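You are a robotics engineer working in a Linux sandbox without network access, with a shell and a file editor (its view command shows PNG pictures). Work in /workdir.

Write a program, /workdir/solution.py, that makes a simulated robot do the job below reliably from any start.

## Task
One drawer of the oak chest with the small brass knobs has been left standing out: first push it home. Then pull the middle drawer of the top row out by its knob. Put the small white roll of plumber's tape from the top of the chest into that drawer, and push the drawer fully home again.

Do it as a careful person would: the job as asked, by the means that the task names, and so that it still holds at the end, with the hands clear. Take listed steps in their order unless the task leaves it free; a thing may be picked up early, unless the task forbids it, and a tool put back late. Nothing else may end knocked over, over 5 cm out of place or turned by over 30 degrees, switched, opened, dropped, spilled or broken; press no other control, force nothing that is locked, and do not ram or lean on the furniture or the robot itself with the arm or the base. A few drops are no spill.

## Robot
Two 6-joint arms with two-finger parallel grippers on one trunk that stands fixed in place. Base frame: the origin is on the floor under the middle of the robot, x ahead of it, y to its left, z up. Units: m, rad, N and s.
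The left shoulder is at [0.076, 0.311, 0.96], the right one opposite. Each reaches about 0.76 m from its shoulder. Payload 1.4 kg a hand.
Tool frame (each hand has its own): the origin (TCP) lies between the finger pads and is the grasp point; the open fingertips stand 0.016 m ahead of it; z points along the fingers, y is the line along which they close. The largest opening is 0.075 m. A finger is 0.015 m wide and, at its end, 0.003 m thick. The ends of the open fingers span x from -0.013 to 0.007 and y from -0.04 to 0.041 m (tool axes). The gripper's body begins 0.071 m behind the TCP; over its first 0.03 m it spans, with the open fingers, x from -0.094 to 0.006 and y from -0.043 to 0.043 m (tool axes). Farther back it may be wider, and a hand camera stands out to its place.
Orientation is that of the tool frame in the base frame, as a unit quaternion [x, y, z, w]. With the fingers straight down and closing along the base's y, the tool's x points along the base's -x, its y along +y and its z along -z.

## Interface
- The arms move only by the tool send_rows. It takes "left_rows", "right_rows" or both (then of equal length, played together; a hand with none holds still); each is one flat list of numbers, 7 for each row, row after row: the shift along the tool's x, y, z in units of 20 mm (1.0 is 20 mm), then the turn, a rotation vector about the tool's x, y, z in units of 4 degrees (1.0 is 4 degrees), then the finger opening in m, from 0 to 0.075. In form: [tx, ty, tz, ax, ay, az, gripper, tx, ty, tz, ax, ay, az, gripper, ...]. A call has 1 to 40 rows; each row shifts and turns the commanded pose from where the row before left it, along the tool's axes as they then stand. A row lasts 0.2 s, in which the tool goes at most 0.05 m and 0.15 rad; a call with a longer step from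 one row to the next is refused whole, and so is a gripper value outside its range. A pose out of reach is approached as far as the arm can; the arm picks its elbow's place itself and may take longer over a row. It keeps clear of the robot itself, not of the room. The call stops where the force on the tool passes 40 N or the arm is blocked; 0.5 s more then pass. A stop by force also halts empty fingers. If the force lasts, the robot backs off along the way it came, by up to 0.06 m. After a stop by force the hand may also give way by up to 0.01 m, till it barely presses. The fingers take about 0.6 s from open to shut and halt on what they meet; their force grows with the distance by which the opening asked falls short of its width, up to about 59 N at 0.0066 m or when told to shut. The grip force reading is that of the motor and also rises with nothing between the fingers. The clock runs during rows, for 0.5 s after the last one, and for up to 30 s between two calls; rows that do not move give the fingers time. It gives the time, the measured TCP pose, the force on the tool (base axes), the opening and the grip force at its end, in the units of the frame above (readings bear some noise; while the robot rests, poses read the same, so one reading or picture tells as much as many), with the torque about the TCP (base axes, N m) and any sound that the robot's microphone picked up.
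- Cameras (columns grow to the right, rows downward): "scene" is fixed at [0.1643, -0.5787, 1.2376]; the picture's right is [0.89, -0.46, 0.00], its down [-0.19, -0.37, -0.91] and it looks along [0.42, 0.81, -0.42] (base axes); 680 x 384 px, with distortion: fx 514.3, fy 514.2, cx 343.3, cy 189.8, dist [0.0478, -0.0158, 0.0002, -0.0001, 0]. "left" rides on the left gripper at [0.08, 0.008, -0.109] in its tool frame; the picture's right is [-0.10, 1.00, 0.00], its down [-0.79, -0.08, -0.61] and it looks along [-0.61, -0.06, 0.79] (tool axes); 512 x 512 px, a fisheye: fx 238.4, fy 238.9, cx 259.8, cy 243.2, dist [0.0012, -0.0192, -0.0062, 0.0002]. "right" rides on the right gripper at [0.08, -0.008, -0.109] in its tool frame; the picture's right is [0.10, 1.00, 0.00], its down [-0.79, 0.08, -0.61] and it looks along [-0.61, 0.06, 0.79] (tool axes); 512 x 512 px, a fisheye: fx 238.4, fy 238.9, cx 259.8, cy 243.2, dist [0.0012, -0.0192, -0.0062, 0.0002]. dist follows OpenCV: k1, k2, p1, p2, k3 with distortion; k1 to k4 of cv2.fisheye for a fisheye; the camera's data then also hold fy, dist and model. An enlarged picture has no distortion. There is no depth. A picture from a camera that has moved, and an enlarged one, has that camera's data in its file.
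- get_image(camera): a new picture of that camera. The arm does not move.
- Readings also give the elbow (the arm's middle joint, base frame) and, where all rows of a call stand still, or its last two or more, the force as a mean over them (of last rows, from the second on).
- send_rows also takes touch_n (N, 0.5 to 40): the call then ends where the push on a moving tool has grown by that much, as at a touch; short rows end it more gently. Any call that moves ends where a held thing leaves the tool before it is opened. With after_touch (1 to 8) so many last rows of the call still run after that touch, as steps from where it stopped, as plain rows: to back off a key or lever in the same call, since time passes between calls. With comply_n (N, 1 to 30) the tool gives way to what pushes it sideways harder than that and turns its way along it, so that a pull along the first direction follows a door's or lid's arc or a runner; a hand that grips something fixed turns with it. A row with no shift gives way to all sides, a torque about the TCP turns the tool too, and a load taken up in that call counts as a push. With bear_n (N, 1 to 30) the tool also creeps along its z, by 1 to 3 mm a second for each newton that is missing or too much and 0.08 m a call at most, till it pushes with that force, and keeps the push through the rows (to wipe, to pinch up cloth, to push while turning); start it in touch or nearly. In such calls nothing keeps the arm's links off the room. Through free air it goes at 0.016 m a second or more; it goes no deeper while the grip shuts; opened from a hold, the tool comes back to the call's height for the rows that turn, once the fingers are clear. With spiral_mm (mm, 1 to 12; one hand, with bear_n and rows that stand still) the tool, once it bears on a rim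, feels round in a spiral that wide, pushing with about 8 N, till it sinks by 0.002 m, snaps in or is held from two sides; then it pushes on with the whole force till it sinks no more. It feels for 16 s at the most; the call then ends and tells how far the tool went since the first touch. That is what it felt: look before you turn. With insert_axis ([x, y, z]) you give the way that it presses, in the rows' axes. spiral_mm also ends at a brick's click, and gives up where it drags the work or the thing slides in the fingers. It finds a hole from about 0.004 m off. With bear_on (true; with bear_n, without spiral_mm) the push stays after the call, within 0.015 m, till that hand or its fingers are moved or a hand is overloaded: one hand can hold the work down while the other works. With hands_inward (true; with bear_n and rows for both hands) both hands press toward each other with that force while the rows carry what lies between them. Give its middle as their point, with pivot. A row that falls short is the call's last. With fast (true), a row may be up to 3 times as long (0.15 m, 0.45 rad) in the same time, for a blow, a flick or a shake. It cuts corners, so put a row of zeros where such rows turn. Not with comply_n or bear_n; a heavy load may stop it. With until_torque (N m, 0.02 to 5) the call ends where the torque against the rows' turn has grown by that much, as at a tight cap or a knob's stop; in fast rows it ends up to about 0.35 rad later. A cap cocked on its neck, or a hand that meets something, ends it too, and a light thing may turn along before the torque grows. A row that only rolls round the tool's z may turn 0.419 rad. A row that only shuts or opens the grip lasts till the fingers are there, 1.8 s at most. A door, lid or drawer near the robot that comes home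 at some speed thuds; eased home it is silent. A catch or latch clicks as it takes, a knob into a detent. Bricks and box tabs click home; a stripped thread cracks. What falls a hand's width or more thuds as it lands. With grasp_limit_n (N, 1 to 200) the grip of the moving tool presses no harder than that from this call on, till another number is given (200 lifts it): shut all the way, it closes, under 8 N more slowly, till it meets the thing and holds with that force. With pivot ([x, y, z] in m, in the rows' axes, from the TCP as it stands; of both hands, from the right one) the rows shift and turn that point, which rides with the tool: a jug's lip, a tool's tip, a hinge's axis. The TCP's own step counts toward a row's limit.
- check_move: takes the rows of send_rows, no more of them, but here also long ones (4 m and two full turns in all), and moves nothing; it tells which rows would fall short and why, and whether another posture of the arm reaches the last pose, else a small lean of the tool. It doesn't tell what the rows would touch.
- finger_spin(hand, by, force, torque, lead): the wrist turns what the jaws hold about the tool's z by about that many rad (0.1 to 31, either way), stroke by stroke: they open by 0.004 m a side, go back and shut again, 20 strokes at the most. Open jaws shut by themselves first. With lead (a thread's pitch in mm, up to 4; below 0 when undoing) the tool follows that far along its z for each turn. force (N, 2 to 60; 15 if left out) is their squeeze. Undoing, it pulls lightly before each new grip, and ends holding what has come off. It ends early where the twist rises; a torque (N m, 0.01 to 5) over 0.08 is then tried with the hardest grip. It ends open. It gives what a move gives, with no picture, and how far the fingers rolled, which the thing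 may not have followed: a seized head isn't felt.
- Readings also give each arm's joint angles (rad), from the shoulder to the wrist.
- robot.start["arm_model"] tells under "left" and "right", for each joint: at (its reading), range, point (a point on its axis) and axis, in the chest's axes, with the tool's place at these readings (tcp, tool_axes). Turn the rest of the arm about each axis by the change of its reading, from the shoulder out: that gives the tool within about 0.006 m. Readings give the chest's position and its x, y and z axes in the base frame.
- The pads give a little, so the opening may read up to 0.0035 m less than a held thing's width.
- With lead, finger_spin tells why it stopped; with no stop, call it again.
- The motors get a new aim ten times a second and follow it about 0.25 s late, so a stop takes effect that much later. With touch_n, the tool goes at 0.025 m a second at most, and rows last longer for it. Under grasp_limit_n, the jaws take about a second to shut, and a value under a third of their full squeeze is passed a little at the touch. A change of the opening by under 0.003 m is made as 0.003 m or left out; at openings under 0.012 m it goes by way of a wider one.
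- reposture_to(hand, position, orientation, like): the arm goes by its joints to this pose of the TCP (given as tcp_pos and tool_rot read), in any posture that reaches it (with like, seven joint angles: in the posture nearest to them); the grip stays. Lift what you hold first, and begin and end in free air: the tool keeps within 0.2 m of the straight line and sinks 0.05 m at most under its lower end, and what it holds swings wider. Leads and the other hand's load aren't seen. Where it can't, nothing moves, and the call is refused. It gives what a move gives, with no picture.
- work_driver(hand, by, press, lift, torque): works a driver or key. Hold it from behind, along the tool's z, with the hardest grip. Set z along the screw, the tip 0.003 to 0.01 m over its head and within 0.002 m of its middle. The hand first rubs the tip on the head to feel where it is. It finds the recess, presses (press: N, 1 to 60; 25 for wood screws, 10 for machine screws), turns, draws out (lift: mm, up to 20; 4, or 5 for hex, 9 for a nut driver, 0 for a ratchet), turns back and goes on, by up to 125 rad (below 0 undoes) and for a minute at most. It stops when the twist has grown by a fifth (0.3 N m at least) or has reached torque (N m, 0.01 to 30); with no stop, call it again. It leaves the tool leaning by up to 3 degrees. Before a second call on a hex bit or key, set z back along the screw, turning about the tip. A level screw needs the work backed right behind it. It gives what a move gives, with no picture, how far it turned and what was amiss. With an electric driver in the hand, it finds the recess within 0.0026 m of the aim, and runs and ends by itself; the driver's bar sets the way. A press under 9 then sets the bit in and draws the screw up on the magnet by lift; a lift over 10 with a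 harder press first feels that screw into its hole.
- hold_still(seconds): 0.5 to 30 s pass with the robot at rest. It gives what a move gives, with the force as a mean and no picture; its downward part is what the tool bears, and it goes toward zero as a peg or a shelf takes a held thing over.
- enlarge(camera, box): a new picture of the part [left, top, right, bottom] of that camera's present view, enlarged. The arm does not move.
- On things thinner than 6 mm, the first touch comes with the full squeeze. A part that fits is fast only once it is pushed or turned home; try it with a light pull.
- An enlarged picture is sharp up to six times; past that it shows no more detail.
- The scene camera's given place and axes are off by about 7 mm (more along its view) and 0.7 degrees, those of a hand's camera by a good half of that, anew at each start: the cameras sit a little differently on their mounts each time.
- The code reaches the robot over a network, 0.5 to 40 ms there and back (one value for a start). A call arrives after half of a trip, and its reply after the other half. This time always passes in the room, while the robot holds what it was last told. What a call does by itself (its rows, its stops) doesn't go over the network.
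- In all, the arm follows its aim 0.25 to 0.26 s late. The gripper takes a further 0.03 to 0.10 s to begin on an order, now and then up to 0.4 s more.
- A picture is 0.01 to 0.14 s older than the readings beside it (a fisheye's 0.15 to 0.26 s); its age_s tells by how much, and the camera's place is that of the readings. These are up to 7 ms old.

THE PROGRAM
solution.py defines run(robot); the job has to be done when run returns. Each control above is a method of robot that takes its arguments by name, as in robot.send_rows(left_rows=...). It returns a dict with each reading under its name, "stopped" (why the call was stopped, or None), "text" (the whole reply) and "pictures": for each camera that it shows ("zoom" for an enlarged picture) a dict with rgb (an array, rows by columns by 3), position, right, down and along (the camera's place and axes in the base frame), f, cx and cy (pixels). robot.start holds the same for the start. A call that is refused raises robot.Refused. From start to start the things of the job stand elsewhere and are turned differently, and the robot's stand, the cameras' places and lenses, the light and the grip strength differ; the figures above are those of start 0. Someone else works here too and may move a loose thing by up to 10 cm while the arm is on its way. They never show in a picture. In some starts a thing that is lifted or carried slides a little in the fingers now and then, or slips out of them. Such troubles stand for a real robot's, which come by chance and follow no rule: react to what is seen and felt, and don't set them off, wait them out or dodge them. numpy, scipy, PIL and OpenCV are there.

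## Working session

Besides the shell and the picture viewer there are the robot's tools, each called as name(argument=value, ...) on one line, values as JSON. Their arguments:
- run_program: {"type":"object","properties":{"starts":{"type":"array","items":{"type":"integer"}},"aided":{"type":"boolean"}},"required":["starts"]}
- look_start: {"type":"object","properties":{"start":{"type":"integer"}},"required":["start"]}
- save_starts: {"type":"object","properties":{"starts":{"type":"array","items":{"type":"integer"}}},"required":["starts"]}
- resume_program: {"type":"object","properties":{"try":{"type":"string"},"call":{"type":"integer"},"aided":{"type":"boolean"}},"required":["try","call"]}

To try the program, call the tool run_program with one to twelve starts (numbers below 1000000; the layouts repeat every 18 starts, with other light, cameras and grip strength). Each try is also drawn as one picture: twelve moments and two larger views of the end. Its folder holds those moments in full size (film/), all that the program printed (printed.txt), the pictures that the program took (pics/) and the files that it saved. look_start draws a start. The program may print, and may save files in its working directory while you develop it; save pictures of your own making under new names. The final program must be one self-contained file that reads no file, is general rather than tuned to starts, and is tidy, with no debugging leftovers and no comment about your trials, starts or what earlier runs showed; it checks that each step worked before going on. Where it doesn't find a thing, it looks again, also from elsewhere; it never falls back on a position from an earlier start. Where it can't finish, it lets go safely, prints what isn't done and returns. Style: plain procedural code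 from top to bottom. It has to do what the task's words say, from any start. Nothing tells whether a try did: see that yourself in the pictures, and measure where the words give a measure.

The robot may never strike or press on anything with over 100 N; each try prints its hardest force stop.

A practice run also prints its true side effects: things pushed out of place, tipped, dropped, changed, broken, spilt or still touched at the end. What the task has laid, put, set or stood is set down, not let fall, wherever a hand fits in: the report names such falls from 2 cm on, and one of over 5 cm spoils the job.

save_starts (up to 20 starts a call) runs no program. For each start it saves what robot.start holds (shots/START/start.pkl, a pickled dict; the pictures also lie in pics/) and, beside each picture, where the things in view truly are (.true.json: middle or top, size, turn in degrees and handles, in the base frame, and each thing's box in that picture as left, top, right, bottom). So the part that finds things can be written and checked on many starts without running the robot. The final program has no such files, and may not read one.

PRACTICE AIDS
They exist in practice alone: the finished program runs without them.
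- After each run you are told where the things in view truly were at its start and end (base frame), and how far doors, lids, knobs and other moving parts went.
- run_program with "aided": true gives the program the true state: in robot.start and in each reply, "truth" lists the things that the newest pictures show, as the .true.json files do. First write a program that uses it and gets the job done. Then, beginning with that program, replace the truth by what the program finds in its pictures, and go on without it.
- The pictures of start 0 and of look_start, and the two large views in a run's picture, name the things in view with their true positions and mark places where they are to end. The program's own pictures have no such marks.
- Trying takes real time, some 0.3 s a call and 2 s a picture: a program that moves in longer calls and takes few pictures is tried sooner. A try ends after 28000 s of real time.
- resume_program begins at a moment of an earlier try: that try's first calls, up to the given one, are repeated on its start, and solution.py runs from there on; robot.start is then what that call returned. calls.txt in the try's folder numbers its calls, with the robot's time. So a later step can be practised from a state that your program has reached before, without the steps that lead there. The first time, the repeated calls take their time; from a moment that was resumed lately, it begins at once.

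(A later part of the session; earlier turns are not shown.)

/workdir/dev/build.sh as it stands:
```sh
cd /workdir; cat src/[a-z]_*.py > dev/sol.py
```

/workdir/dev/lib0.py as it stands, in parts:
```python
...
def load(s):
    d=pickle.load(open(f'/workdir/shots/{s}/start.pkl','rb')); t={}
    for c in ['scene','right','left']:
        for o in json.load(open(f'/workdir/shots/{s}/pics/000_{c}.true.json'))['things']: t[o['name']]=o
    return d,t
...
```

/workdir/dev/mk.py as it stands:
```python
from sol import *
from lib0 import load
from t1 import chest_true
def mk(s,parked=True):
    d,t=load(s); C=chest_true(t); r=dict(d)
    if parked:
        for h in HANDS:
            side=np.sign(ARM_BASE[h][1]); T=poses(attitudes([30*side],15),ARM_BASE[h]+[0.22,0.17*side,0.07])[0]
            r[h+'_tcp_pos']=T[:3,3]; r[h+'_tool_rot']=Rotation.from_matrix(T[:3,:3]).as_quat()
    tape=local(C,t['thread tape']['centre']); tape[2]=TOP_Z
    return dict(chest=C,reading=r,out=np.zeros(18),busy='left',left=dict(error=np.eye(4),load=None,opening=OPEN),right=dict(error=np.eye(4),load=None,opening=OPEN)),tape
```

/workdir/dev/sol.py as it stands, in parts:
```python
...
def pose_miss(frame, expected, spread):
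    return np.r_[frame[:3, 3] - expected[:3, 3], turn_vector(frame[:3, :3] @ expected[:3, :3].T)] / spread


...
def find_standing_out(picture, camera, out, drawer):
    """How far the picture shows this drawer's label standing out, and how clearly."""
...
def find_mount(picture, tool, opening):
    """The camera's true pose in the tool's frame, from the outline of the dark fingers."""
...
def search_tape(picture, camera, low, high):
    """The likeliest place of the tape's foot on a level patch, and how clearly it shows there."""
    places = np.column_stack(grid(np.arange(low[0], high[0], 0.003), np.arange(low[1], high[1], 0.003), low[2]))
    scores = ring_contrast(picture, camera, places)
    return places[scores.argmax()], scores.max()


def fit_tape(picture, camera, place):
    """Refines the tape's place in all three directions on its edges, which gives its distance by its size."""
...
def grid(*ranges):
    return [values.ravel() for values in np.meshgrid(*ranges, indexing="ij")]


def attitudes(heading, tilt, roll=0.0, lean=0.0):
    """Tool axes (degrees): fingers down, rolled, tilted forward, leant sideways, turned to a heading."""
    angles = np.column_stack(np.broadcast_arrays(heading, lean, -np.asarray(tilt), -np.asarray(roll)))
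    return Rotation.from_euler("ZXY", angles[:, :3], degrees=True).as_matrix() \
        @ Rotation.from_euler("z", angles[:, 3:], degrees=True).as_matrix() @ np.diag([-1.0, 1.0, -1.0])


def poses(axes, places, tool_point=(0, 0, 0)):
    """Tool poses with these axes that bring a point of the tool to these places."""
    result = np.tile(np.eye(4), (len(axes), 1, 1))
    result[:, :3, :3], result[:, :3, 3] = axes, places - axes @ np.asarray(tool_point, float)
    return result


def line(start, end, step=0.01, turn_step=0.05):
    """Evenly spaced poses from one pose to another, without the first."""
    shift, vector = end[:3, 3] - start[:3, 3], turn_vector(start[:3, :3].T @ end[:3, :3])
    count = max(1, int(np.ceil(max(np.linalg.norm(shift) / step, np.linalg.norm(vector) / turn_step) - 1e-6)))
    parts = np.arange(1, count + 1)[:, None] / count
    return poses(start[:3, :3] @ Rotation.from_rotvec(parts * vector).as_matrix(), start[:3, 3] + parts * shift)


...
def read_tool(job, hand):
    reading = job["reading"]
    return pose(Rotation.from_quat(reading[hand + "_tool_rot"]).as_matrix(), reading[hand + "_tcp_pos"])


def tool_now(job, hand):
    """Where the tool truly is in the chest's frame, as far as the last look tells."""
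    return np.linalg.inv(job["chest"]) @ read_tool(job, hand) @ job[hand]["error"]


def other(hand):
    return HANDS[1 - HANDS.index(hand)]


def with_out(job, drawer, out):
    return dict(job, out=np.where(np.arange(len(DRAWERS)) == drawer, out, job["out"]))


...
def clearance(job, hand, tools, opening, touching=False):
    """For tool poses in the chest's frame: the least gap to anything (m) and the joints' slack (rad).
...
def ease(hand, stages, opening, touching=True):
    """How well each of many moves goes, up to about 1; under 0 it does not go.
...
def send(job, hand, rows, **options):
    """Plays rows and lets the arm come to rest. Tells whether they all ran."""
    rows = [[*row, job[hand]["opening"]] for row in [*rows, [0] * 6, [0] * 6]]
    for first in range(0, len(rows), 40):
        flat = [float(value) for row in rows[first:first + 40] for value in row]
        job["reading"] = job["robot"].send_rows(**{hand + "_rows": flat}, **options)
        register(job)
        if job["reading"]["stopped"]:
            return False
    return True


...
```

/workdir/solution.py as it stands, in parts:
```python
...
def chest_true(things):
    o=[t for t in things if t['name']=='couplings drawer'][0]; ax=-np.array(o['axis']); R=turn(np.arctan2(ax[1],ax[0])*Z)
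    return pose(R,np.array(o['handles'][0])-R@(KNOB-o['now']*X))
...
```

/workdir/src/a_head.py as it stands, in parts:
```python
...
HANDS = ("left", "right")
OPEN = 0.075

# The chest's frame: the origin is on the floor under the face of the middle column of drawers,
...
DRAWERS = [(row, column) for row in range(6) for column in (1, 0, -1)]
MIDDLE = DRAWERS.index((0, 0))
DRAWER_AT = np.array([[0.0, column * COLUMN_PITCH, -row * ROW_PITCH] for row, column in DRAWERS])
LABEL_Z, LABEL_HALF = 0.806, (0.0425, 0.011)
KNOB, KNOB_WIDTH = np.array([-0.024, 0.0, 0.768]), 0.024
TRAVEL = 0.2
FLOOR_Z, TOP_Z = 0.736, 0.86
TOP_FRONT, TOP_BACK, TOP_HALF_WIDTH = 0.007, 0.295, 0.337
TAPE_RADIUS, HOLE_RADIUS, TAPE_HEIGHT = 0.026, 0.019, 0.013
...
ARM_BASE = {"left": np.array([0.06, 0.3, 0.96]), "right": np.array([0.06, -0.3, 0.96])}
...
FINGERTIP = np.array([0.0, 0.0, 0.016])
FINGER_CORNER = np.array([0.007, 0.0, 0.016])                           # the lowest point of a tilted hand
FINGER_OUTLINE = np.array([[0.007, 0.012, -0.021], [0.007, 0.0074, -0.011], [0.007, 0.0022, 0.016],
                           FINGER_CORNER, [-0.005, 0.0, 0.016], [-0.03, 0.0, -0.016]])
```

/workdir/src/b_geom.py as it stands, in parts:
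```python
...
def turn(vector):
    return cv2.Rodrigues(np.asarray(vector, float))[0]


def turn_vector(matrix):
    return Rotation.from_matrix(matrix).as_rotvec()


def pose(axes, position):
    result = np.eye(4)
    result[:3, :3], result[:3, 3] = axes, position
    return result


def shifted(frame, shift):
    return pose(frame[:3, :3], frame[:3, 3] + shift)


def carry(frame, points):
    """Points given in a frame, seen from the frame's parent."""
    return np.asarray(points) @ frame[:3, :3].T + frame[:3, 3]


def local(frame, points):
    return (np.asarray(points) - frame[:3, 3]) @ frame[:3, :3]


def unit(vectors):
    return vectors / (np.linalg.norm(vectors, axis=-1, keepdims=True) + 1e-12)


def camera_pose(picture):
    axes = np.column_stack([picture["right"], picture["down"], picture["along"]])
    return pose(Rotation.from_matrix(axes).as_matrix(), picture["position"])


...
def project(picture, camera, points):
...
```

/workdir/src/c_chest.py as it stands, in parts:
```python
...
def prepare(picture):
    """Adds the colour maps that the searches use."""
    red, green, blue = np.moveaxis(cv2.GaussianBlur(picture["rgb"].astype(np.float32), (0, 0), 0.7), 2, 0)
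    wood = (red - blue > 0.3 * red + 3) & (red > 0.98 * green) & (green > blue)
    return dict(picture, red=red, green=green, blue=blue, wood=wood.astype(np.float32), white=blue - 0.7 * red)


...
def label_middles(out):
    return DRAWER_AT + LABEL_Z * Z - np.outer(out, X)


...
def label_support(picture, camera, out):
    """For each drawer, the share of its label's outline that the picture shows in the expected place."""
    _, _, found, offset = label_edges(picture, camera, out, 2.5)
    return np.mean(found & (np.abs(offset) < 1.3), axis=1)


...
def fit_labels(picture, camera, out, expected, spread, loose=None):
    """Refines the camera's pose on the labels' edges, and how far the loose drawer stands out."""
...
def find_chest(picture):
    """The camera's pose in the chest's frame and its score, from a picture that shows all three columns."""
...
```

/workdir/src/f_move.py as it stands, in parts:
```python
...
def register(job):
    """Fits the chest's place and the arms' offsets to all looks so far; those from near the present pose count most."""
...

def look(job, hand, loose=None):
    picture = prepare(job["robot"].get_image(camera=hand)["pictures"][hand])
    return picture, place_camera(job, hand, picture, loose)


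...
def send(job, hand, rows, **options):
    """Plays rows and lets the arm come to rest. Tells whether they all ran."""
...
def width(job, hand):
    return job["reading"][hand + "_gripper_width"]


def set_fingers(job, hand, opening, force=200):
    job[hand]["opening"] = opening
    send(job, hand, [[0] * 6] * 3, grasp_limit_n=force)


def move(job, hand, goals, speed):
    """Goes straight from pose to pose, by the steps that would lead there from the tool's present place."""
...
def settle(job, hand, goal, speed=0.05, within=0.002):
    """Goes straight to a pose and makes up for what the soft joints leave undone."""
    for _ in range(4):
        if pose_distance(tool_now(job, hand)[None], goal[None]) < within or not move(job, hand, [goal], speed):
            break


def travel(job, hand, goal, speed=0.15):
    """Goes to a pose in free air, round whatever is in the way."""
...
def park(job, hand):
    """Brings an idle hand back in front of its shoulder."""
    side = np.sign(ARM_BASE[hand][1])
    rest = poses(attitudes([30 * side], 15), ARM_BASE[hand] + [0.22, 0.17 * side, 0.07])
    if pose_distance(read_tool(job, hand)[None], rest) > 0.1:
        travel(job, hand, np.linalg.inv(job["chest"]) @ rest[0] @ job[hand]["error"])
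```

```bash
cd /workdir && cat >> src/f_move.py <<'E'


def use(job, hand):
    """Gives one hand the room in front of the chest."""
    park(job, other(hand))
    job["busy"] = hand


def standoff(job, hand, tool, opening, distance):
    """A pose in free air from which a straight move leads to this pose at a drawer."""
    rise, side = np.radians(grid(np.arange(0, 106, 15), [0, -30, 30]))
    ways = np.column_stack([-np.cos(rise) * np.cos(side), np.sin(side), np.sin(rise) * np.cos(side)])
    merit = -0.002 * (rise + np.abs(side))
    for part in (0.25, 0.5, 0.75, 1):
        gaps, slack = clearance(job, hand, np.array([shifted(tool, part * distance * way) for way in ways]), opening)
        merit += np.minimum(np.minimum(gaps, 0.3 * slack), 0.03)
    return shifted(tool, distance * ways[merit.argmax()])


def views(job, hand, target, loose=None):
    """Pictures of a place, each with its camera's pose: from where the hand is, then from other sides."""
    yield look(job, hand, loose)
    heading, tilt, distance = grid(np.arange(-70, 71, 10), np.arange(0, 51, 5), np.arange(0.24, 0.41, 0.04))
    axes = attitudes(heading, tilt)
    tools = poses(axes, target - distance[:, None] * (axes @ [-0.3, 0, 0.95]), job[hand]["mount"][:3, 3])
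    for wanted_heading, wanted_tilt in ((0, 30), (30, 20), (-30, 10)):
        gaps, slack = clearance(job, hand, tools, OPEN)
        free = np.flatnonzero((gaps > 0.045) & (slack > 0.1) & (tools[:, 2, 3] > TOP_Z + 0.05))
        if len(free):
            cost = np.abs(heading - wanted_heading) + 2 * np.abs(tilt - wanted_tilt) + 100 * np.abs(distance - 0.32)
            travel(job, hand, tools[free[cost[free].argmin()]])
            yield look(job, hand, loose)
E
cat > src/g_drawers.py <<'E'


# ---------------------------------------------------------------- finding the chest

def survey(job):
    """Finds the chest in the hands' pictures, and turns the hands to look again if it does not show."""
    pictures = {hand: prepare(job["reading"]["pictures"][hand]) for hand in HANDS}
    for hand in HANDS:
        job[hand]["mount"] = find_mount(pictures[hand], read_tool(job, hand), width(job, hand))
    for degrees in (0, 25, -50, 25):
        for hand in HANDS:
            if degrees:
                send(job, hand, [[0, 0, 0, 0, 0, degrees / 40]] * 10)
                pictures[hand] = take_picture(job, hand)
            camera, _ = find_chest(pictures[hand])
            if camera is not None:
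                job["looks"].append((hand, read_tool(job, hand), camera @ np.linalg.inv(job[hand]["mount"])))
                chest = camera_pose(pictures[hand]) @ np.linalg.inv(camera)
                job["chest"] = pose(turn(turn_vector(chest[:3, :3]) * Z), chest[:3, 3] * [1, 1, 0])
        if job["looks"]:
            return register(job)
    raise RuntimeError("the chest is not to be seen")


def find_open_drawer(job):
    """The drawer whose label stands out from the others."""
    hand = min(HANDS, key=lambda name: abs(local(job["chest"], ARM_BASE[name])[1]))
    for hand in (hand, other(hand)):
        use(job, hand)
        for picture, camera in views(job, hand, np.array([-0.05, 0, LABEL_Z])):
            missing = np.flatnonzero(label_support(picture, camera, job["out"]) < 0.4)
            finds = [(*find_standing_out(picture, camera, job["out"], drawer), drawer) for drawer in missing]
            out, support, drawer = max(finds, key=lambda find: find[1] * (find[0] > 0.02), default=(0, 0, None))
            if support > 0.75 and out > 0.02:
                job["out"][drawer] = out
                return drawer
    raise RuntimeError("no drawer is seen standing out")


def measure_drawer(job, hand, drawer):
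    """Looks how far a drawer stands out."""
    for picture, camera in views(job, hand, label_middles(job["out"])[drawer], drawer):
        out, support = find_standing_out(picture, camera, job["out"], drawer)
        if support > 0.6:
            _, outs = fit_labels(picture, camera, with_out(job, drawer, out)["out"], camera, np.repeat([0.002, 0.007], 3), drawer)
            job["out"][drawer] = max(outs[drawer], 0.0)
            return job["out"][drawer]
    raise RuntimeError("the drawer's label is not to be seen")


# ---------------------------------------------------------------- working the drawers

def best_hand(job, merits):
    """The hand and the move with the highest merit; the hand that is at work goes first when it is as good."""
    hand = max(HANDS, key=lambda name: merits[name].max() * (1.1 if name == job["busy"] else 1))
    return hand, merits[hand].argmax(), merits[hand].max()


def plan_push(job, drawer):
    """A hand, and its first and last pose for a push with shut fingers on the face beside the knob."""
    heading, first, last, side, height = grid(np.arange(-45, 46, 15), np.arange(20, 71, 10), np.arange(40, 71, 10),
                                              (-0.06, 0.06), (0.785, 0.805))
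    stages = []
    for part in (0, 0.25, 0.5, 0.75, 1):
        out = (1 - part) * job["out"][drawer]
        places = DRAWER_AT[drawer] + np.column_stack([0 * side - out, side, height])
        stages.append((with_out(job, drawer, out), poses(attitudes(heading, first + part * (last - first)), places, FINGER_FRONT)))
    liking = 1 - 0.002 * (np.abs(heading) + np.abs(last - first) + 0.5 * np.abs(last - 60)) - 3 * (height - 0.785)
    hand, best, merit = best_hand(job, {name: ease(name, stages, 0.0) * liking for name in HANDS})
    if merit <= 0:
        raise RuntimeError("the drawer is out of reach")
    return hand, stages[0][1][best], stages[-1][1][best]


def push_home(job, drawer):
    for _ in range(4):
        hand, first, last = plan_push(job, drawer)
        use(job, hand)
        job[hand]["opening"] = 0.0
        travel(job, hand, standoff(job, hand, shifted(first, -0.008 * X), 0.0, 0.04))
        look(job, hand, drawer)
        settle(job, hand, shifted(first, -0.008 * X), within=0.005)
        path = [tool for tool in line(first, last) if (last - tool)[0, 3] > 0.015]
        move(job, hand, path, 0.05)
        move(job, hand, [last], 0.015)
        stalls = 0
        for _ in range(14):
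            before = carry(tool_now(job, hand), FINGER_FRONT)[0]
            pushed = move(job, hand, [shifted(tool_now(job, hand), 0.006 * X)], 0.015)
            after = carry(tool_now(job, hand), FINGER_FRONT)[0]
            stalls = stalls + 1 if after - before < 0.002 and after > -0.006 else 0
            if stalls == 2 or not pushed:
                break
        job["out"][drawer] = max(-after, 0.0)
        settle(job, hand, standoff(job, hand, tool_now(job, hand), 0.0, 0.07), 0.1, within=0.01)
        if measure_drawer(job, hand, drawer) < 0.0015:
            return
    raise RuntimeError("the drawer does not go home")


def plan_pull(job):
    """A hand, its pose on the middle drawer's knob, and how far out it can bring the drawer."""
    heading, tilt, lean = grid(np.arange(-180, 180, 10), np.arange(-20, 81, 5), np.arange(-45, 46, 15))
    axes = attitudes(heading, tilt, lean=lean)
    liking = 1 - 0.0004 * (0.2 * np.abs(heading) + np.abs(tilt - 60) + 0.5 * np.abs(lean)) - 0.15 * np.abs(axes[:, 0, 1])
    across = np.abs(axes[:, 0, 1]) < 0.35
    axes, liking = axes[across], liking[across]
    outs = np.linspace(job["out"][MIDDLE], WIDE_OPEN, 24)
    merits, farthest = {}, {}
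    for hand in HANDS:
        least, merits[hand], farthest[hand] = np.ones(len(axes)), np.zeros(len(axes)), np.zeros(len(axes))
        for out in outs:
            going = least > 0.2
            stage = with_out(job, MIDDLE, out), poses(axes[going], KNOB - (out + 0.002) * X)
            least[going] = np.minimum(least[going], ease(hand, [stage], KNOB_OPENING))
            better = (least > 0.2) & (out * (0.93 + 0.07 * least) * liking > merits[hand])
            merits[hand][better], farthest[hand][better] = (out * (0.93 + 0.07 * least) * liking)[better], out
    hand, best, _ = best_hand(job, {name: merit ** 5 for name, merit in merits.items()})
    return hand, pose(axes[best], KNOB - (outs[0] + 0.002) * X), farthest[hand][best]


def pull_out(job):
    for _ in range(4):
        hand, grip, farthest = plan_pull(job)
        way = farthest - job["out"][MIDDLE]
        if way < 0.015:
            break
        use(job, hand)
        job[hand]["opening"] = KNOB_OPENING
        travel(job, hand, standoff(job, hand, grip, KNOB_OPENING, 0.06))
        look(job, hand, MIDDLE)
        settle(job, hand, standoff(job, hand, grip, KNOB_OPENING, 0.03), within=0.004)
        settle(job, hand, grip)
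        look(job, hand, MIDDLE)
        settle(job, hand, grip)
        set_fingers(job, hand, 0.0)
        if abs(width(job, hand) - KNOB_WIDTH) < 0.005:
            start, asked, drawn = tool_now(job, hand)[0, 3], 0.0, 0.0
            for _ in range(2):
                pulled = move(job, hand, [shifted(tool_now(job, hand), (drawn - way) * X)], 0.05)
                asked, drawn = asked + way - drawn, start - tool_now(job, hand)[0, 3]
                if not pulled:
                    break
            else:
                move(job, hand, [shifted(tool_now(job, hand), np.clip(asked - drawn, 0, 0.03) * X)], 0.05)
            job["out"][MIDDLE] += drawn
        set_fingers(job, hand, KNOB_OPENING)
        settle(job, hand, standoff(job, hand, tool_now(job, hand), KNOB_OPENING, 0.06), within=0.01)
        measure_drawer(job, hand, MIDDLE)
    if job["out"][MIDDLE] < 0.12:
        raise RuntimeError("the drawer does not come out far enough")
E
cat > src/h_tape.py <<'E'


# ---------------------------------------------------------------- moving the tape

def find_tape(job, target):
    """The place of the tape's foot, on the chest's top or on the open drawer's floor."""
    patches = [([TOP_FRONT, -TOP_HALF_WIDTH, TOP_Z], [TOP_BACK, TOP_HALF_WIDTH]),
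               ([0.04 - job["out"][MIDDLE], -0.075, FLOOR_Z], [0.05, 0.075])]
    for hand in (job["busy"], other(job["busy"])):
        use(job, hand)
        job[hand]["opening"] = OPEN
        for picture, camera in views(job, hand, target, MIDDLE):
            finds = [search_tape(picture, camera, low, high) for low, high in patches]
            finds = [(place, fit_tape(picture, camera, place)[1]) for place, score in finds if score > 0.6]
            place, score = max(finds, key=lambda find: find[1], default=(None, 0))
            if score > 0.4:
                return place
    raise RuntimeError("the tape is not to be seen")


def sight_tape(job, hand, place):
    """The tape's exact place from a close look, or None if it is not about there."""
    picture, camera = look(job, hand, MIDDLE)
    column, row = project(picture, camera, place)
    half = picture["f"] * 3 * TAPE_RADIUS / np.linalg.norm(place - camera[:3, 3])
    height, breadth = picture["rgb"].shape[:2]
    box = np.clip([column - half, row - half, column + half, row + half], 0, [breadth - 1, height - 1] * 2)
    close = prepare(job["robot"].enlarge(camera=hand, box=[int(edge) for edge in box])["pictures"]["zoom"])
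    camera = camera @ np.linalg.inv(camera_pose(picture)) @ camera_pose(close)
    place, score = search_tape(close, camera, place - [0.03, 0.03, 0], place + 0.03)
    return fit_tape(close, camera, place)[0] if score > 0.5 else None


def grasps(job, places, tilts):
    """Tool poses round the tape's outside at these places, with their tilts and each hand's ease at them."""
    heading, tilt, index = grid(np.arange(-90, 91, 10), tilts, np.arange(len(places)))
    tools = poses(attitudes(heading, tilt), places[index] + 0.001 * Z, FINGER_CORNER)
    above = poses(tools[:, :3, :3], tools[:, :3, 3] + HOVER * Z)
    return tools, tilt, {hand: ease(hand, [(job, tools), (job, above)], OPEN) for hand in HANDS}


def plan_release(job, hand, load):
    """The pose at which a hand with this load sets it on the drawer's floor, and its merit."""
    heading, tilt, lean = grid(np.arange(-130, 131, 10), np.arange(0, 51, 5), (-10, 0, 10))
    axes = attitudes(heading, tilt, lean=lean)
    slant = np.arccos(np.clip((axes @ load[:3, 2])[:, 2], -1, 1))
    index, depth, side = grid(np.flatnonzero(slant < 0.45), np.arange(0.09, 0.131, 0.008), np.linspace(-0.04, 0.04, 5))
    axes, slant = axes[index], slant[index]
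    height = FLOOR_Z + TAPE_RADIUS * np.sin(slant) + TAPE_HEIGHT / 2 * np.cos(slant)
    places = np.column_stack([depth - job["out"][MIDDLE], side, height])
    loaded = dict(job, **{hand: dict(job[hand], load=load)})
    stages = [(loaded, poses(axes, places + rise * Z, load[:3, 3])) for rise in (0, 0.025, 0.05, 0.08, 0.12, 0.16)]
    merit = ease(hand, stages, TAPE_OPENING, touching=False) * (1 - slant)
    return stages[0][1][merit.argmax()], merit.max()


def held(tool, place):
    return np.linalg.inv(tool) @ pose(np.eye(3), place + TAPE_HEIGHT / 2 * Z)


def plan_grasp(job, place):
    """A hand that can both take the tape and set it into the drawer, with its pose; None if neither can."""
    tools, tilt, merits = grasps(job, place[None], np.arange(10, 51, 2))
    for hand in HANDS:
        merits[hand] *= 1 - 0.02 * np.abs(tilt - 28) - 0.05 * np.abs(tools[:, 0, 1])
        if merits[hand].max() > 0:
            merits[hand] *= np.sqrt(max(plan_release(job, hand, held(tools[merits[hand].argmax()], place))[1], 0))
    hand, best, merit = best_hand(job, merits)
    return (hand, tools[best]) if merit > 0.1 else (None, None)


def plan_drag(job, place):
    """A hand, its pose with the fingertips in the tape's hole, and the shift that brings the tape within grasp."""
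    goals = np.column_stack(grid(np.arange(0.05, 0.2, 0.015), np.arange(-0.15, 0.151, 0.025), TOP_Z))
    tools, tilt, merits = grasps(job, goals, (34, 40, 46, 50))
    shifts = (carry_all(tools, FINGER_CORNER) - place) * [1, 1, 0]
    liking = 1 - 0.02 * (tilt - 34) - 2 * np.linalg.norm(shifts, axis=1)
    shift = shifts[best_hand(job, {hand: merit * np.maximum(liking, 0.01) for hand, merit in merits.items()})[1]]
    heading, tilt, roll = grid(np.arange(-70, 71, 10), np.arange(30, 67, 2), np.arange(-105, 106, 15))
    axes = attitudes(heading, tilt, roll)
    stages = [(job, poses(axes, place + 0.003 * Z + step, FINGERTIP)) for step in (0 * Z, HOVER * Z, shift)]
    hand, best, merit = best_hand(job, {name: ease(name, stages, 0.0) * (1 - 0.01 * tilt) for name in HANDS})
    if merit <= 0:
        raise RuntimeError("the tape is out of reach")
    return hand, stages[0][1][best], shift


def come_over(job, hand, tool, place):
    """Brings a hand to just above its pose at the tape. Gives the tape's exact place, or None if it has gone."""
    use(job, hand)
    job[hand]["opening"] = OPEN
    back = -unit(tool[:3, 2] * [1, 1, 0])
    travel(job, hand, shifted(tool, 0.06 * Z + 0.07 * back))
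    seen = sight_tape(job, hand, place)
    if seen is not None:
        settle(job, hand, shifted(tool, seen - place + 0.03 * Z + 0.01 * back), within=0.003)
        seen = sight_tape(job, hand, seen)
    return seen


def drag_nearer(job, place):
    hand, tool, shift = plan_drag(job, place)
    seen = come_over(job, hand, shifted(tool, 0.03 * Z), place)
    if seen is not None:
        tool = shifted(tool, seen - place)
        set_fingers(job, hand, 0.0)
        settle(job, hand, shifted(tool, 0.02 * Z))
        settle(job, hand, tool, 0.03)
        move(job, hand, [shifted(tool, shift)], 0.04)
        settle(job, hand, shifted(tool_now(job, hand), 0.06 * Z), within=0.01)


def holding(job, hand):
    return abs(width(job, hand) - 2 * TAPE_RADIUS) < 0.012


def take_tape(job, hand, tool, place):
    seen = come_over(job, hand, tool, place)
    if seen is None:
        return False
    tool = shifted(tool, seen - place)
    settle(job, hand, shifted(tool, 0.02 * Z), 0.03)
    settle(job, hand, tool, 0.03)
    set_fingers(job, hand, 0.0, TAPE_GRIP)
    if holding(job, hand):
        job[hand]["load"] = held(tool_now(job, hand), seen)
        settle(job, hand, shifted(tool, HOVER * Z), within=0.005)
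    if not holding(job, hand):
        let_go(job, hand, OPEN, 0.05)
    return job[hand]["load"] is not None


def let_go(job, hand, opening, rise):
    set_fingers(job, hand, opening)
    job[hand]["load"] = None
    tool = tool_now(job, hand)
    for step in line(tool, shifted(tool, rise * Z), 0.04):
        move(job, hand, [step], 0.06)


def set_into_drawer(job, hand):
    """Carries the tape low over the top and the open drawer, and lowers it till it rests on the drawer's floor."""
    release, merit = plan_release(job, hand, job[hand]["load"])
    if merit <= 0:
        raise RuntimeError("the hand does not fit into the drawer")
    rise = TOP_Z + HOVER - FLOOR_Z
    above = shifted(release, rise * Z)
    travel(job, hand, above, 0.08)
    look(job, hand, MIDDLE)
    for tool in [above, *line(above, shifted(release, 0.008 * Z), 0.04)]:
        if holding(job, hand):
            settle(job, hand, tool, within=0.003)
    if holding(job, hand):
        move(job, hand, [shifted(release, -0.008 * Z)], 0.02)
    let_go(job, hand, TAPE_OPENING, above[2, 3] - tool_now(job, hand)[2, 3])


def put_tape_away(job):
    target = np.array([0.12, 0, TOP_Z])
    for _ in range(10):
        place = find_tape(job, target)
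        if place[2] < TOP_Z - 0.05:
            return
        hand, tool = plan_grasp(job, place)
        if hand is None:
            drag_nearer(job, place)
        elif take_tape(job, hand, tool, place):
            set_into_drawer(job, hand)
            target = np.array([-0.05, 0, FLOOR_Z])
    raise RuntimeError("the tape does not get into the drawer")


# ---------------------------------------------------------------- the job

def run(robot):
    job = {"robot": robot, "reading": robot.start, "out": np.zeros(len(DRAWERS)), "looks": [], "chest": np.eye(4), "busy": None}
    for hand in HANDS:
        job[hand] = {"error": np.eye(4), "load": None, "opening": OPEN}
    survey(job)
    push_home(job, find_open_drawer(job))
    pull_out(job)
    put_tape_away(job)
    push_home(job, MIDDLE)
    park(job, job["busy"])
E
python - <<'E'
s=open('/workdir/src/a_head.py').read()
s=s.replace("OPEN = 0.075\n","OPEN, KNOB_OPENING, TAPE_OPENING = 0.075, 0.05, 0.06\nTAPE_GRIP = 25\nHOVER = 0.035\n")
s=s.replace("TRAVEL = 0.2\n","TRAVEL, WIDE_OPEN = 0.2, 0.19\n")
s=s.replace("FINGER_OUTLINE =","FINGER_FRONT = np.array([-0.006, 0.0, 0.016])                          # and its foremost\nFINGER_OUTLINE =")
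open('/workdir/src/a_head.py','w').write(s)
s=open('/workdir/src/f_move.py').read()
s=s.replace('''def look(job, hand, loose=None):
    picture = prepare(job["robot"].get_image(camera=hand)["pictures"][hand])
''','''def take_picture(job, hand):
    return prepare(job["robot"].get_image(camera=hand)["pictures"][hand])


def look(job, hand, loose=None):
    picture = take_picture(job, hand)
''')
open('/workdir/src/f_move.py','w').write(s)
s=open('/workdir/src/h_tape.py').read()
s=s.replace("carry_all(tools, FINGER_CORNER)","tools[:, :3] @ [*FINGER_CORNER, 1]")
open('/workdir/src/h_tape.py','w').write(s)
E
sh dev/build.sh; cd dev; cat > t16.py <<'E'
from mk import *
import time,sys
np.set_printoptions(precision=3,suppress=True,linewidth=250)
def desc(T):
    z=T[:3,2]; return 'h%.0f t%.0f yz%.0f'%(np.degrees(np.arctan2(-T[0,1],T[1,1])),np.degrees(np.arccos(-z[2])),np.degrees(np.arcsin(T[2,1])))
def cl(job,h,T,o,t=True):
    g,s=clearance(job,h,T[None],o,t); return '(%.0f,%.2f)'%(1000*g[0],s[0])
for s in map(int,sys.argv[1:]) if sys.argv[1:] else range(18):
    job,tape=mk(s); job['out'][0]=0.12; t0=time.time()
    h,a,b=plan_push(job,0); o=f'{s:2d} push {h[0]} {desc(a)} {cl(job,h,a,0)}'; job['out'][0]=0; job['busy']=h
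    for _ in range(2):
        h,g,far=plan_pull(job)
        if far-job['out'][1]>0.015: o+=f' | pull {h[0]} {desc(g)} {far:.3f} {cl(job,h,g,0.05)}'; job['out'][1]=far-0.003; job['busy']=h
    h,T=plan_grasp(job,tape)
    try:
        if h is None:
            h,T,sh=plan_drag(job,tape); o+=f' | drag {h[0]} {desc(T)} {cl(job,h,T,0)} {tape[:2]}+{sh[:2]}'; tape=tape+sh; job['busy']=h; h,T=plan_grasp(job,tape)
        o+=f' | grasp {h[0]} {desc(T)} {cl(job,h,T,OPEN)}'; job['busy']=h
        R,m=plan_release(job,h,held(T,tape)); o+=f' | rel {desc(R)} {cl(job,h,R,0.06,False)} {m:.2f}'
    except Exception as e: o+=' !! '+str(e)
    h,a,b=plan_push(job,1); o+=f' | push {h[0]} {desc(a)} {cl(job,h,a,0)}'
    print(o,'%.0fs'%(time.time()-t0),flush=True)
E
python t16.py
```

```text
 0 push l h-0 t70 yz0 (19,0.51) | pull l h-0 t60 yz0 0.190 (24,0.23) | drag r h-90 t42 yz40 (20,0.22) [0.037 0.01 ]+[ 0.013 -0.11 ] | grasp r h10 t50 yz0 (21,0.22) | rel h70 t36 yz-10 (16,0.36) 0.53 | push r h-0 t70 yz0 (19,0.37) 3s
 1 push l h-30 t60 yz0 (16,0.24) | pull l h-160 t5 yz-0 0.140 (10,0.11) | pull l h-180 t16 yz-15 0.165 (11,0.07) | grasp l h-10 t28 yz0 (21,0.26) | rel h-80 t36 yz10 (11,0.57) 0.39 | push l h-45 t60 yz0 (10,0.49) 5s
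 2 push l h-0 t70 yz0 (19,0.41) | pull l h-0 t60 yz0 0.190 (24,0.41) | drag r h-80 t52 yz52 (20,0.21) [0.117 0.019]+[-0.067 -0.119] | grasp r h10 t40 yz0 (21,0.24) | rel h80 t31 yz-10 (20,0.46) 0.75 | push r h-0 t70 yz0 (19,0.29) 5s
 3 push l h-0 t70 yz0 (19,0.29) | pull l h-0 t60 yz0 0.190 (24,0.79) | grasp r h60 t36 yz0 (21,0.25) | rel h90 t35 yz0 (17,0.30) 0.45 | push l h-0 t70 yz0 (19,0.25) 3s
 4 push l h-0 t70 yz0 (19,0.41) | pull l h-0 t60 yz0 0.190 (24,0.41) | drag r h-100 t42 yz40 (20,0.20) [ 0.116 -0.07 ]+[-0.066 -0.03 ] | grasp r h10 t40 yz0 (21,0.24) | rel h80 t31 yz-10 (20,0.46) 0.75 | push r h-0 t70 yz0 (19,0.29) 4s
 5 push l h-0 t70 yz0 (19,0.33) | pull l h-0 t55 yz0 0.190 (23,0.49) | grasp l h-10 t36 yz0 (21,0.25) | rel h-90 t35 yz-0 (17,0.37) 0.81 | push l h-0 t60 yz0 (19,0.32) 4s
 6 push l h-0 t70 yz0 (19,0.33) | pull l h-0 t55 yz0 0.190 (23,0.49) | drag r h120 t58 yz-58 (14,0.18) [ 0.211 -0.037]+[-0.146 -0.063] | grasp r h-0 t34 yz0 (21,0.26) | rel h90 t30 yz0 (21,0.48) 0.93 | push r h-0 t60 yz0 (19,0.36) 5s
 7 push l h-30 t60 yz0 (16,0.24) | pull l h-0 t60 yz0 0.190 (24,0.65) | grasp l h-20 t48 yz0 (17,0.22) | rel h-90 t30 yz0 (23,0.77) 0.69 | push l h-0 t60 yz0 (19,0.26) 3s
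 8 push l h-0 t70 yz0 (19,0.41) | pull l h-0 t60 yz0 0.190 (24,0.41) | drag r h-90 t44 yz44 (21,0.23) [ 0.103 -0.03 ]+[-0.053 -0.07 ] | grasp r h10 t40 yz0 (21,0.24) | rel h80 t31 yz-10 (20,0.46) 0.75 | push r h-0 t70 yz0 (19,0.29) 4s
 9 push l h-0 t70 yz0 (19,0.33) | pull l h-0 t55 yz0 0.190 (23,0.49) | grasp l h-0 t32 yz0 (21,0.24) | rel h-90 t31 yz10 (21,0.43) 0.82 | push l h-0 t60 yz0 (19,0.32) 6s
10 push l h-0 t60 yz0 (19,0.42) | pull l h-0 t56 yz-15 0.173 (21,0.69) | pull l h-180 t31 yz-30 0.190 (20,0.12) | grasp r h-0 t46 yz0 (21,0.25) | rel h90 t30 yz0 (23,0.63) 0.72 | push l h-45 t70 yz0 (17,0.42) 3s
11 push l h-0 t70 yz0 (19,0.51) | pull l h-0 t60 yz0 0.190 (24,0.23) | drag r h-90 t66 yz66 (8,0.10) [0.09  0.079]+[-0.04  -0.179] | grasp r h10 t50 yz0 (21,0.22) | rel h70 t36 yz-10 (16,0.36) 0.53 | push r h-0 t70 yz0 (19,0.37) 3s
12 push l h-0 t70 yz0 (19,0.28) | pull l h-0 t60 yz0 0.190 (24,0.53) | drag l h-129 t40 yz38 (20,0.19) [0.11  0.131]+[-0.06   0.019] | grasp l h-10 t40 yz-0 (21,0.24) | rel h-80 t31 yz10 (20,0.39) 0.75 | push l h-0 t70 yz0 (19,0.29) 3s
13 push l h-0 t70 yz0 (19,0.41) | pull l h-0 t60 yz0 0.190 (24,0.41) | drag r h-90 t52 yz52 (20,0.22) [ 0.148 -0.078]+[-0.098 -0.022] | grasp r h10 t40 yz0 (21,0.24) | rel h80 t31 yz-10 (20,0.46) 0.75 | push r h-0 t70 yz0 (19,0.29) 4s
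14 push l h-0 t70 yz0 (19,0.41) | pull l h-0 t60 yz0 0.190 (24,0.41) | grasp l h-10 t46 yz0 (21,0.25) | rel h-80 t36 yz10 (17,0.34) 0.59 | push l h-0 t70 yz0 (19,0.24) 2s
15 push l h-0 t70 yz0 (19,0.28) | pull l h-0 t60 yz0 0.190 (24,0.53) | grasp l h-10 t40 yz-0 (21,0.24) | rel h-80 t31 yz10 (20,0.39) 0.75 | push l h-0 t70 yz0 (19,0.29) 4s
16 push l h-0 t70 yz0 (19,0.28) | pull l h-0 t60 yz0 0.190 (24,0.53) | grasp l h-10 t50 yz0 (21,0.18) | rel h-70 t31 yz10 (20,0.41) 0.61 | push l h-0 t70 yz0 (19,0.29) 3s
17 push l h-0 t70 yz0 (19,0.33) | pull l h-0 t55 yz0 0.190 (23,0.49) | grasp l h-20 t34 yz-0 (21,0.25) | rel h-90 t35 yz-0 (17,0.37) 0.82 | push l h-0 t60 yz0 (19,0.32) 3s
```

```bash
cd /workdir && cat > dev/debug.py <<'E'


# ---- development logging only
import pickle as _pk
np.set_printoptions(precision=1, suppress=True, linewidth=220)
_L = {'truth': {}, 'n': 0, 'looks': [], 'f': None}
def _log(*a):
    if _L['f'] is None: _L['f'] = open('debug.txt', 'w')
    print(*a, file=_L['f'], flush=True)
def _true_chest():
    o = _L['truth'].get('couplings drawer')
    if o is None: return None
    ax = -np.array(o['axis']); R = turn(np.arctan2(ax[1], ax[0]) * Z)
    return pose(R, np.array(o['handles'][0]) - R @ (KNOB - o['now'] * X))
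def _truth(r):
    o = ''
    for t in r.get('truth') or []: _L['truth'][t['name']] = t
    for t in r.get('truth') or []:
        if t['name'] == 'thread tape' and _true_chest() is not None: o += f" TAPE {1000*local(_true_chest(), t['centre'])} tilt {t.get('tilt')}"
        if t['name'] in ('elbows drawer', 'couplings drawer'): o += f" {t['name'][:3]} {t['now']}"
    return o
def _d(T):
    if isinstance(T, np.ndarray) and T.shape == (4, 4):
        return '<%s h%.0f t%.0f r%.0f>' % (1000 * T[:3, 3], np.degrees(np.arctan2(-T[0, 1], T[1, 1])), np.degrees(np.arccos(-T[2, 2])), np.degrees(np.arcsin(T[2, 1])))
    if isinstance(T, np.ndarray) and T.shape == (3,): return str(1000 * T)
    if isinstance(T, tuple): return ' '.join(_d(x) for x in T)
    if isinstance(T, dict): return ''
    if isinstance(T, float): return '%.4f' % T
    return str(T)[:60]
class _Robot:
    def __init__(s, r): s.r = r; s.start = r.start; s.Refused = r.Refused; _log('start', _truth(r.start))
    def __getattr__(s, name):
        def f(**k):
            r = getattr(s.r, name)(**k); _L['n'] += 1
            if name != 'send_rows': _log(f"  #{_L['n']} {name}", _truth(r))
            return r
        return f
def _wrap(name):
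    g = globals(); f = g[name]
    def w(*a, **k):
        if name in _BIG: _log('==', name, _d(a))
        r = f(*a, **k)
        if r is not None: _log('  ->', name, _d(r))
        return r
    g[name] = w
_BIG = 'push_home pull_out put_tape_away drag_nearer take_tape set_into_drawer let_go travel'.split()
for _n in _BIG + 'find_open_drawer measure_drawer plan_push plan_pull find_tape sight_tape plan_release plan_grasp plan_drag search_tape fit_tape'.split():
    if _n in globals(): _wrap(_n)
_send = send
def send(job, hand, rows, **o):
    ok = _send(job, hand, rows, **o); r = job['reading']
    extra = [l for l in r['text'].split('\n') if not l.startswith(('left_', 'right_', 'time_s', 'chest ', 'truth'))]
    _log(f"  #{_L['n']} {r['time_s']} {hand[0]} {len(rows)} rows {_d(tool_now(job, hand))} w{1000*width(job, hand):.1f} F{np.array(r[hand+'_contact_force'])}", r['stopped'] or '', str(extra)[:300] if extra else '')
    return ok
_pc = place_camera
def place_camera(job, hand, picture, loose=None):
    pre = tool_now(job, hand); n = len(job['looks']); c = _pc(job, hand, picture, loose)
    _log('     look', hand, 'labels', (label_support(picture, c, job['out']) > 0.6).sum(), 'used' if len(job['looks']) > n else 'UNUSED', pose_miss(tool_now(job, hand), pre, np.repeat([1e-3, 0.01745], 3)))
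    _L['looks'].append((_L['n'], hand, c, job['out'].copy(), job[hand]['mount'], job[hand]['load'], {k: v for k, v in job['reading'].items() if k != 'pictures'}))
    _pk.dump(_L['looks'], open('looks.pkl', 'wb'))
    return c
_run = run
def run(robot):
    _run(_Robot(robot))
E
cat > dev/dbg.sh <<'E'
cd /workdir; sh dev/build.sh; cat dev/sol.py dev/debug.py > solution.py
E
sed -i 's/        if way < 0.015:/        if way < 0.01 or job["out"][MIDDLE] > 0.155:/' src/g_drawers.py; sh dev/dbg.sh
```

```text
(no output)
```

run_program(starts=[5,13], aided=true)

```text
start 5: the program ran to its end; ended at 174 s after 103 calls; force stops 0; side effects: none; picture: runs/009_start5/film.png
truly, at the start (base frame, m): elbows drawer middle [0.539, 0.167, 0.765], slid to 0.12 (shut 0.0, open 0.2); couplings drawer middle [0.659, -0.05, 0.765], slid to 0.0 (shut 0.0, open 0.2); thread tape middle [0.621, 0.107, 0.866], turned -81.0 degrees; copper elbow middle [0.567, 0.172, 0.744], turned -95.0 degrees; copper elbow middle [0.567, 0.231, 0.744], turned -105.0 degrees
truly, at the end (base frame, m): elbows drawer middle [0.659, 0.167, 0.765], slid to -0.0 (shut 0.0, open 0.2); couplings drawer middle [0.659, -0.05, 0.765], slid to -0.0 (shut 0.0, open 0.2); thread tape middle [0.675, -0.069, 0.742], turned 16.0 degrees
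truly, parts that move: elbows drawer slides from 0 (shut) to 200 (open) mm: 120 at the start, -0 to 120 on the way, -0 at the end; couplings drawer slides from 0 (shut) to 200 (open) mm: 0 at the start, 0 to 187.5 on the way, -0 at the end; hinges drawer slides from 0 (shut) to 200 (open) mm: 0 at the start, 0 to 0 on the way, 0 at the end; knobs drawer slides from 0 (shut) to 200 (open) mm: 0 at the start, 0 to 0 on the way, 0 at the end; bobbers drawer slides from 0 (shut) to 200 (open) mm: 0 at the start, 0 to 0 on the way, 0 at the end; sinkers drawer slides from 0 (shut) to 200 (open) mm: 0 at the start, 0 to 0 on the way, 0 at the end; corks drawer slides from 0 (shut) to 200 (open) mm: 0 at the start, 0 to 0 on the way, 0 at the end; pipe caps drawer slides from 0 (shut) to 200 (open) mm: 0 at the start, 0 to 0 on the way, 0 at the end

start 13: the program ran to its end; ended at 165 s after 103 calls; force stops 0; side effects: none; picture: runs/009_start13/film.png
truly, at the start (base frame, m): elbows drawer middle [0.589, 0.167, 0.765], slid to 0.12 (shut 0.0, open 0.2); couplings drawer middle [0.709, -0.05, 0.765], slid to 0.0 (shut 0.0, open 0.2); thread tape middle [0.753, -0.128, 0.866], turned -7.0 degrees
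truly, at the end (base frame, m): elbows drawer middle [0.709, 0.167, 0.765], slid to -0.0 (shut 0.0, open 0.2); couplings drawer middle [0.709, -0.05, 0.765], slid to -0.0 (shut 0.0, open 0.2); thread tape middle [0.72, -0.069, 0.742], turned 79.0 degrees
truly, parts that move: elbows drawer slides from 0 (shut) to 200 (open) mm: 120 at the start, -0 to 120 on the way, -0 at the end; couplings drawer slides from 0 (shut) to 200 (open) mm: 0 at the start, 0 to 187.8 on the way, -0 at the end; hinges drawer slides from 0 (shut) to 200 (open) mm: 0 at the start, 0 to 0 on the way, 0 at the end; knobs drawer slides from 0 (shut) to 200 (open) mm: 0 at the start, 0 to 0 on the way, 0 at the end; bobbers drawer slides from 0 (shut) to 200 (open) mm: 0 at the start, 0 to 0 on the way, 0 at the end; sinkers drawer slides from 0 (shut) to 200 (open) mm: 0 at the start, 0 to 0 on the way, 0 at the end; corks drawer slides from 0 (shut) to 200 (open) mm: 0 at the start, 0 to 0 on the way, 0 at the end; pipe caps drawer slides from 0 (shut) to 200 (open) mm: 0 at the start, 0 to 0 on the way, 0 at the end
```

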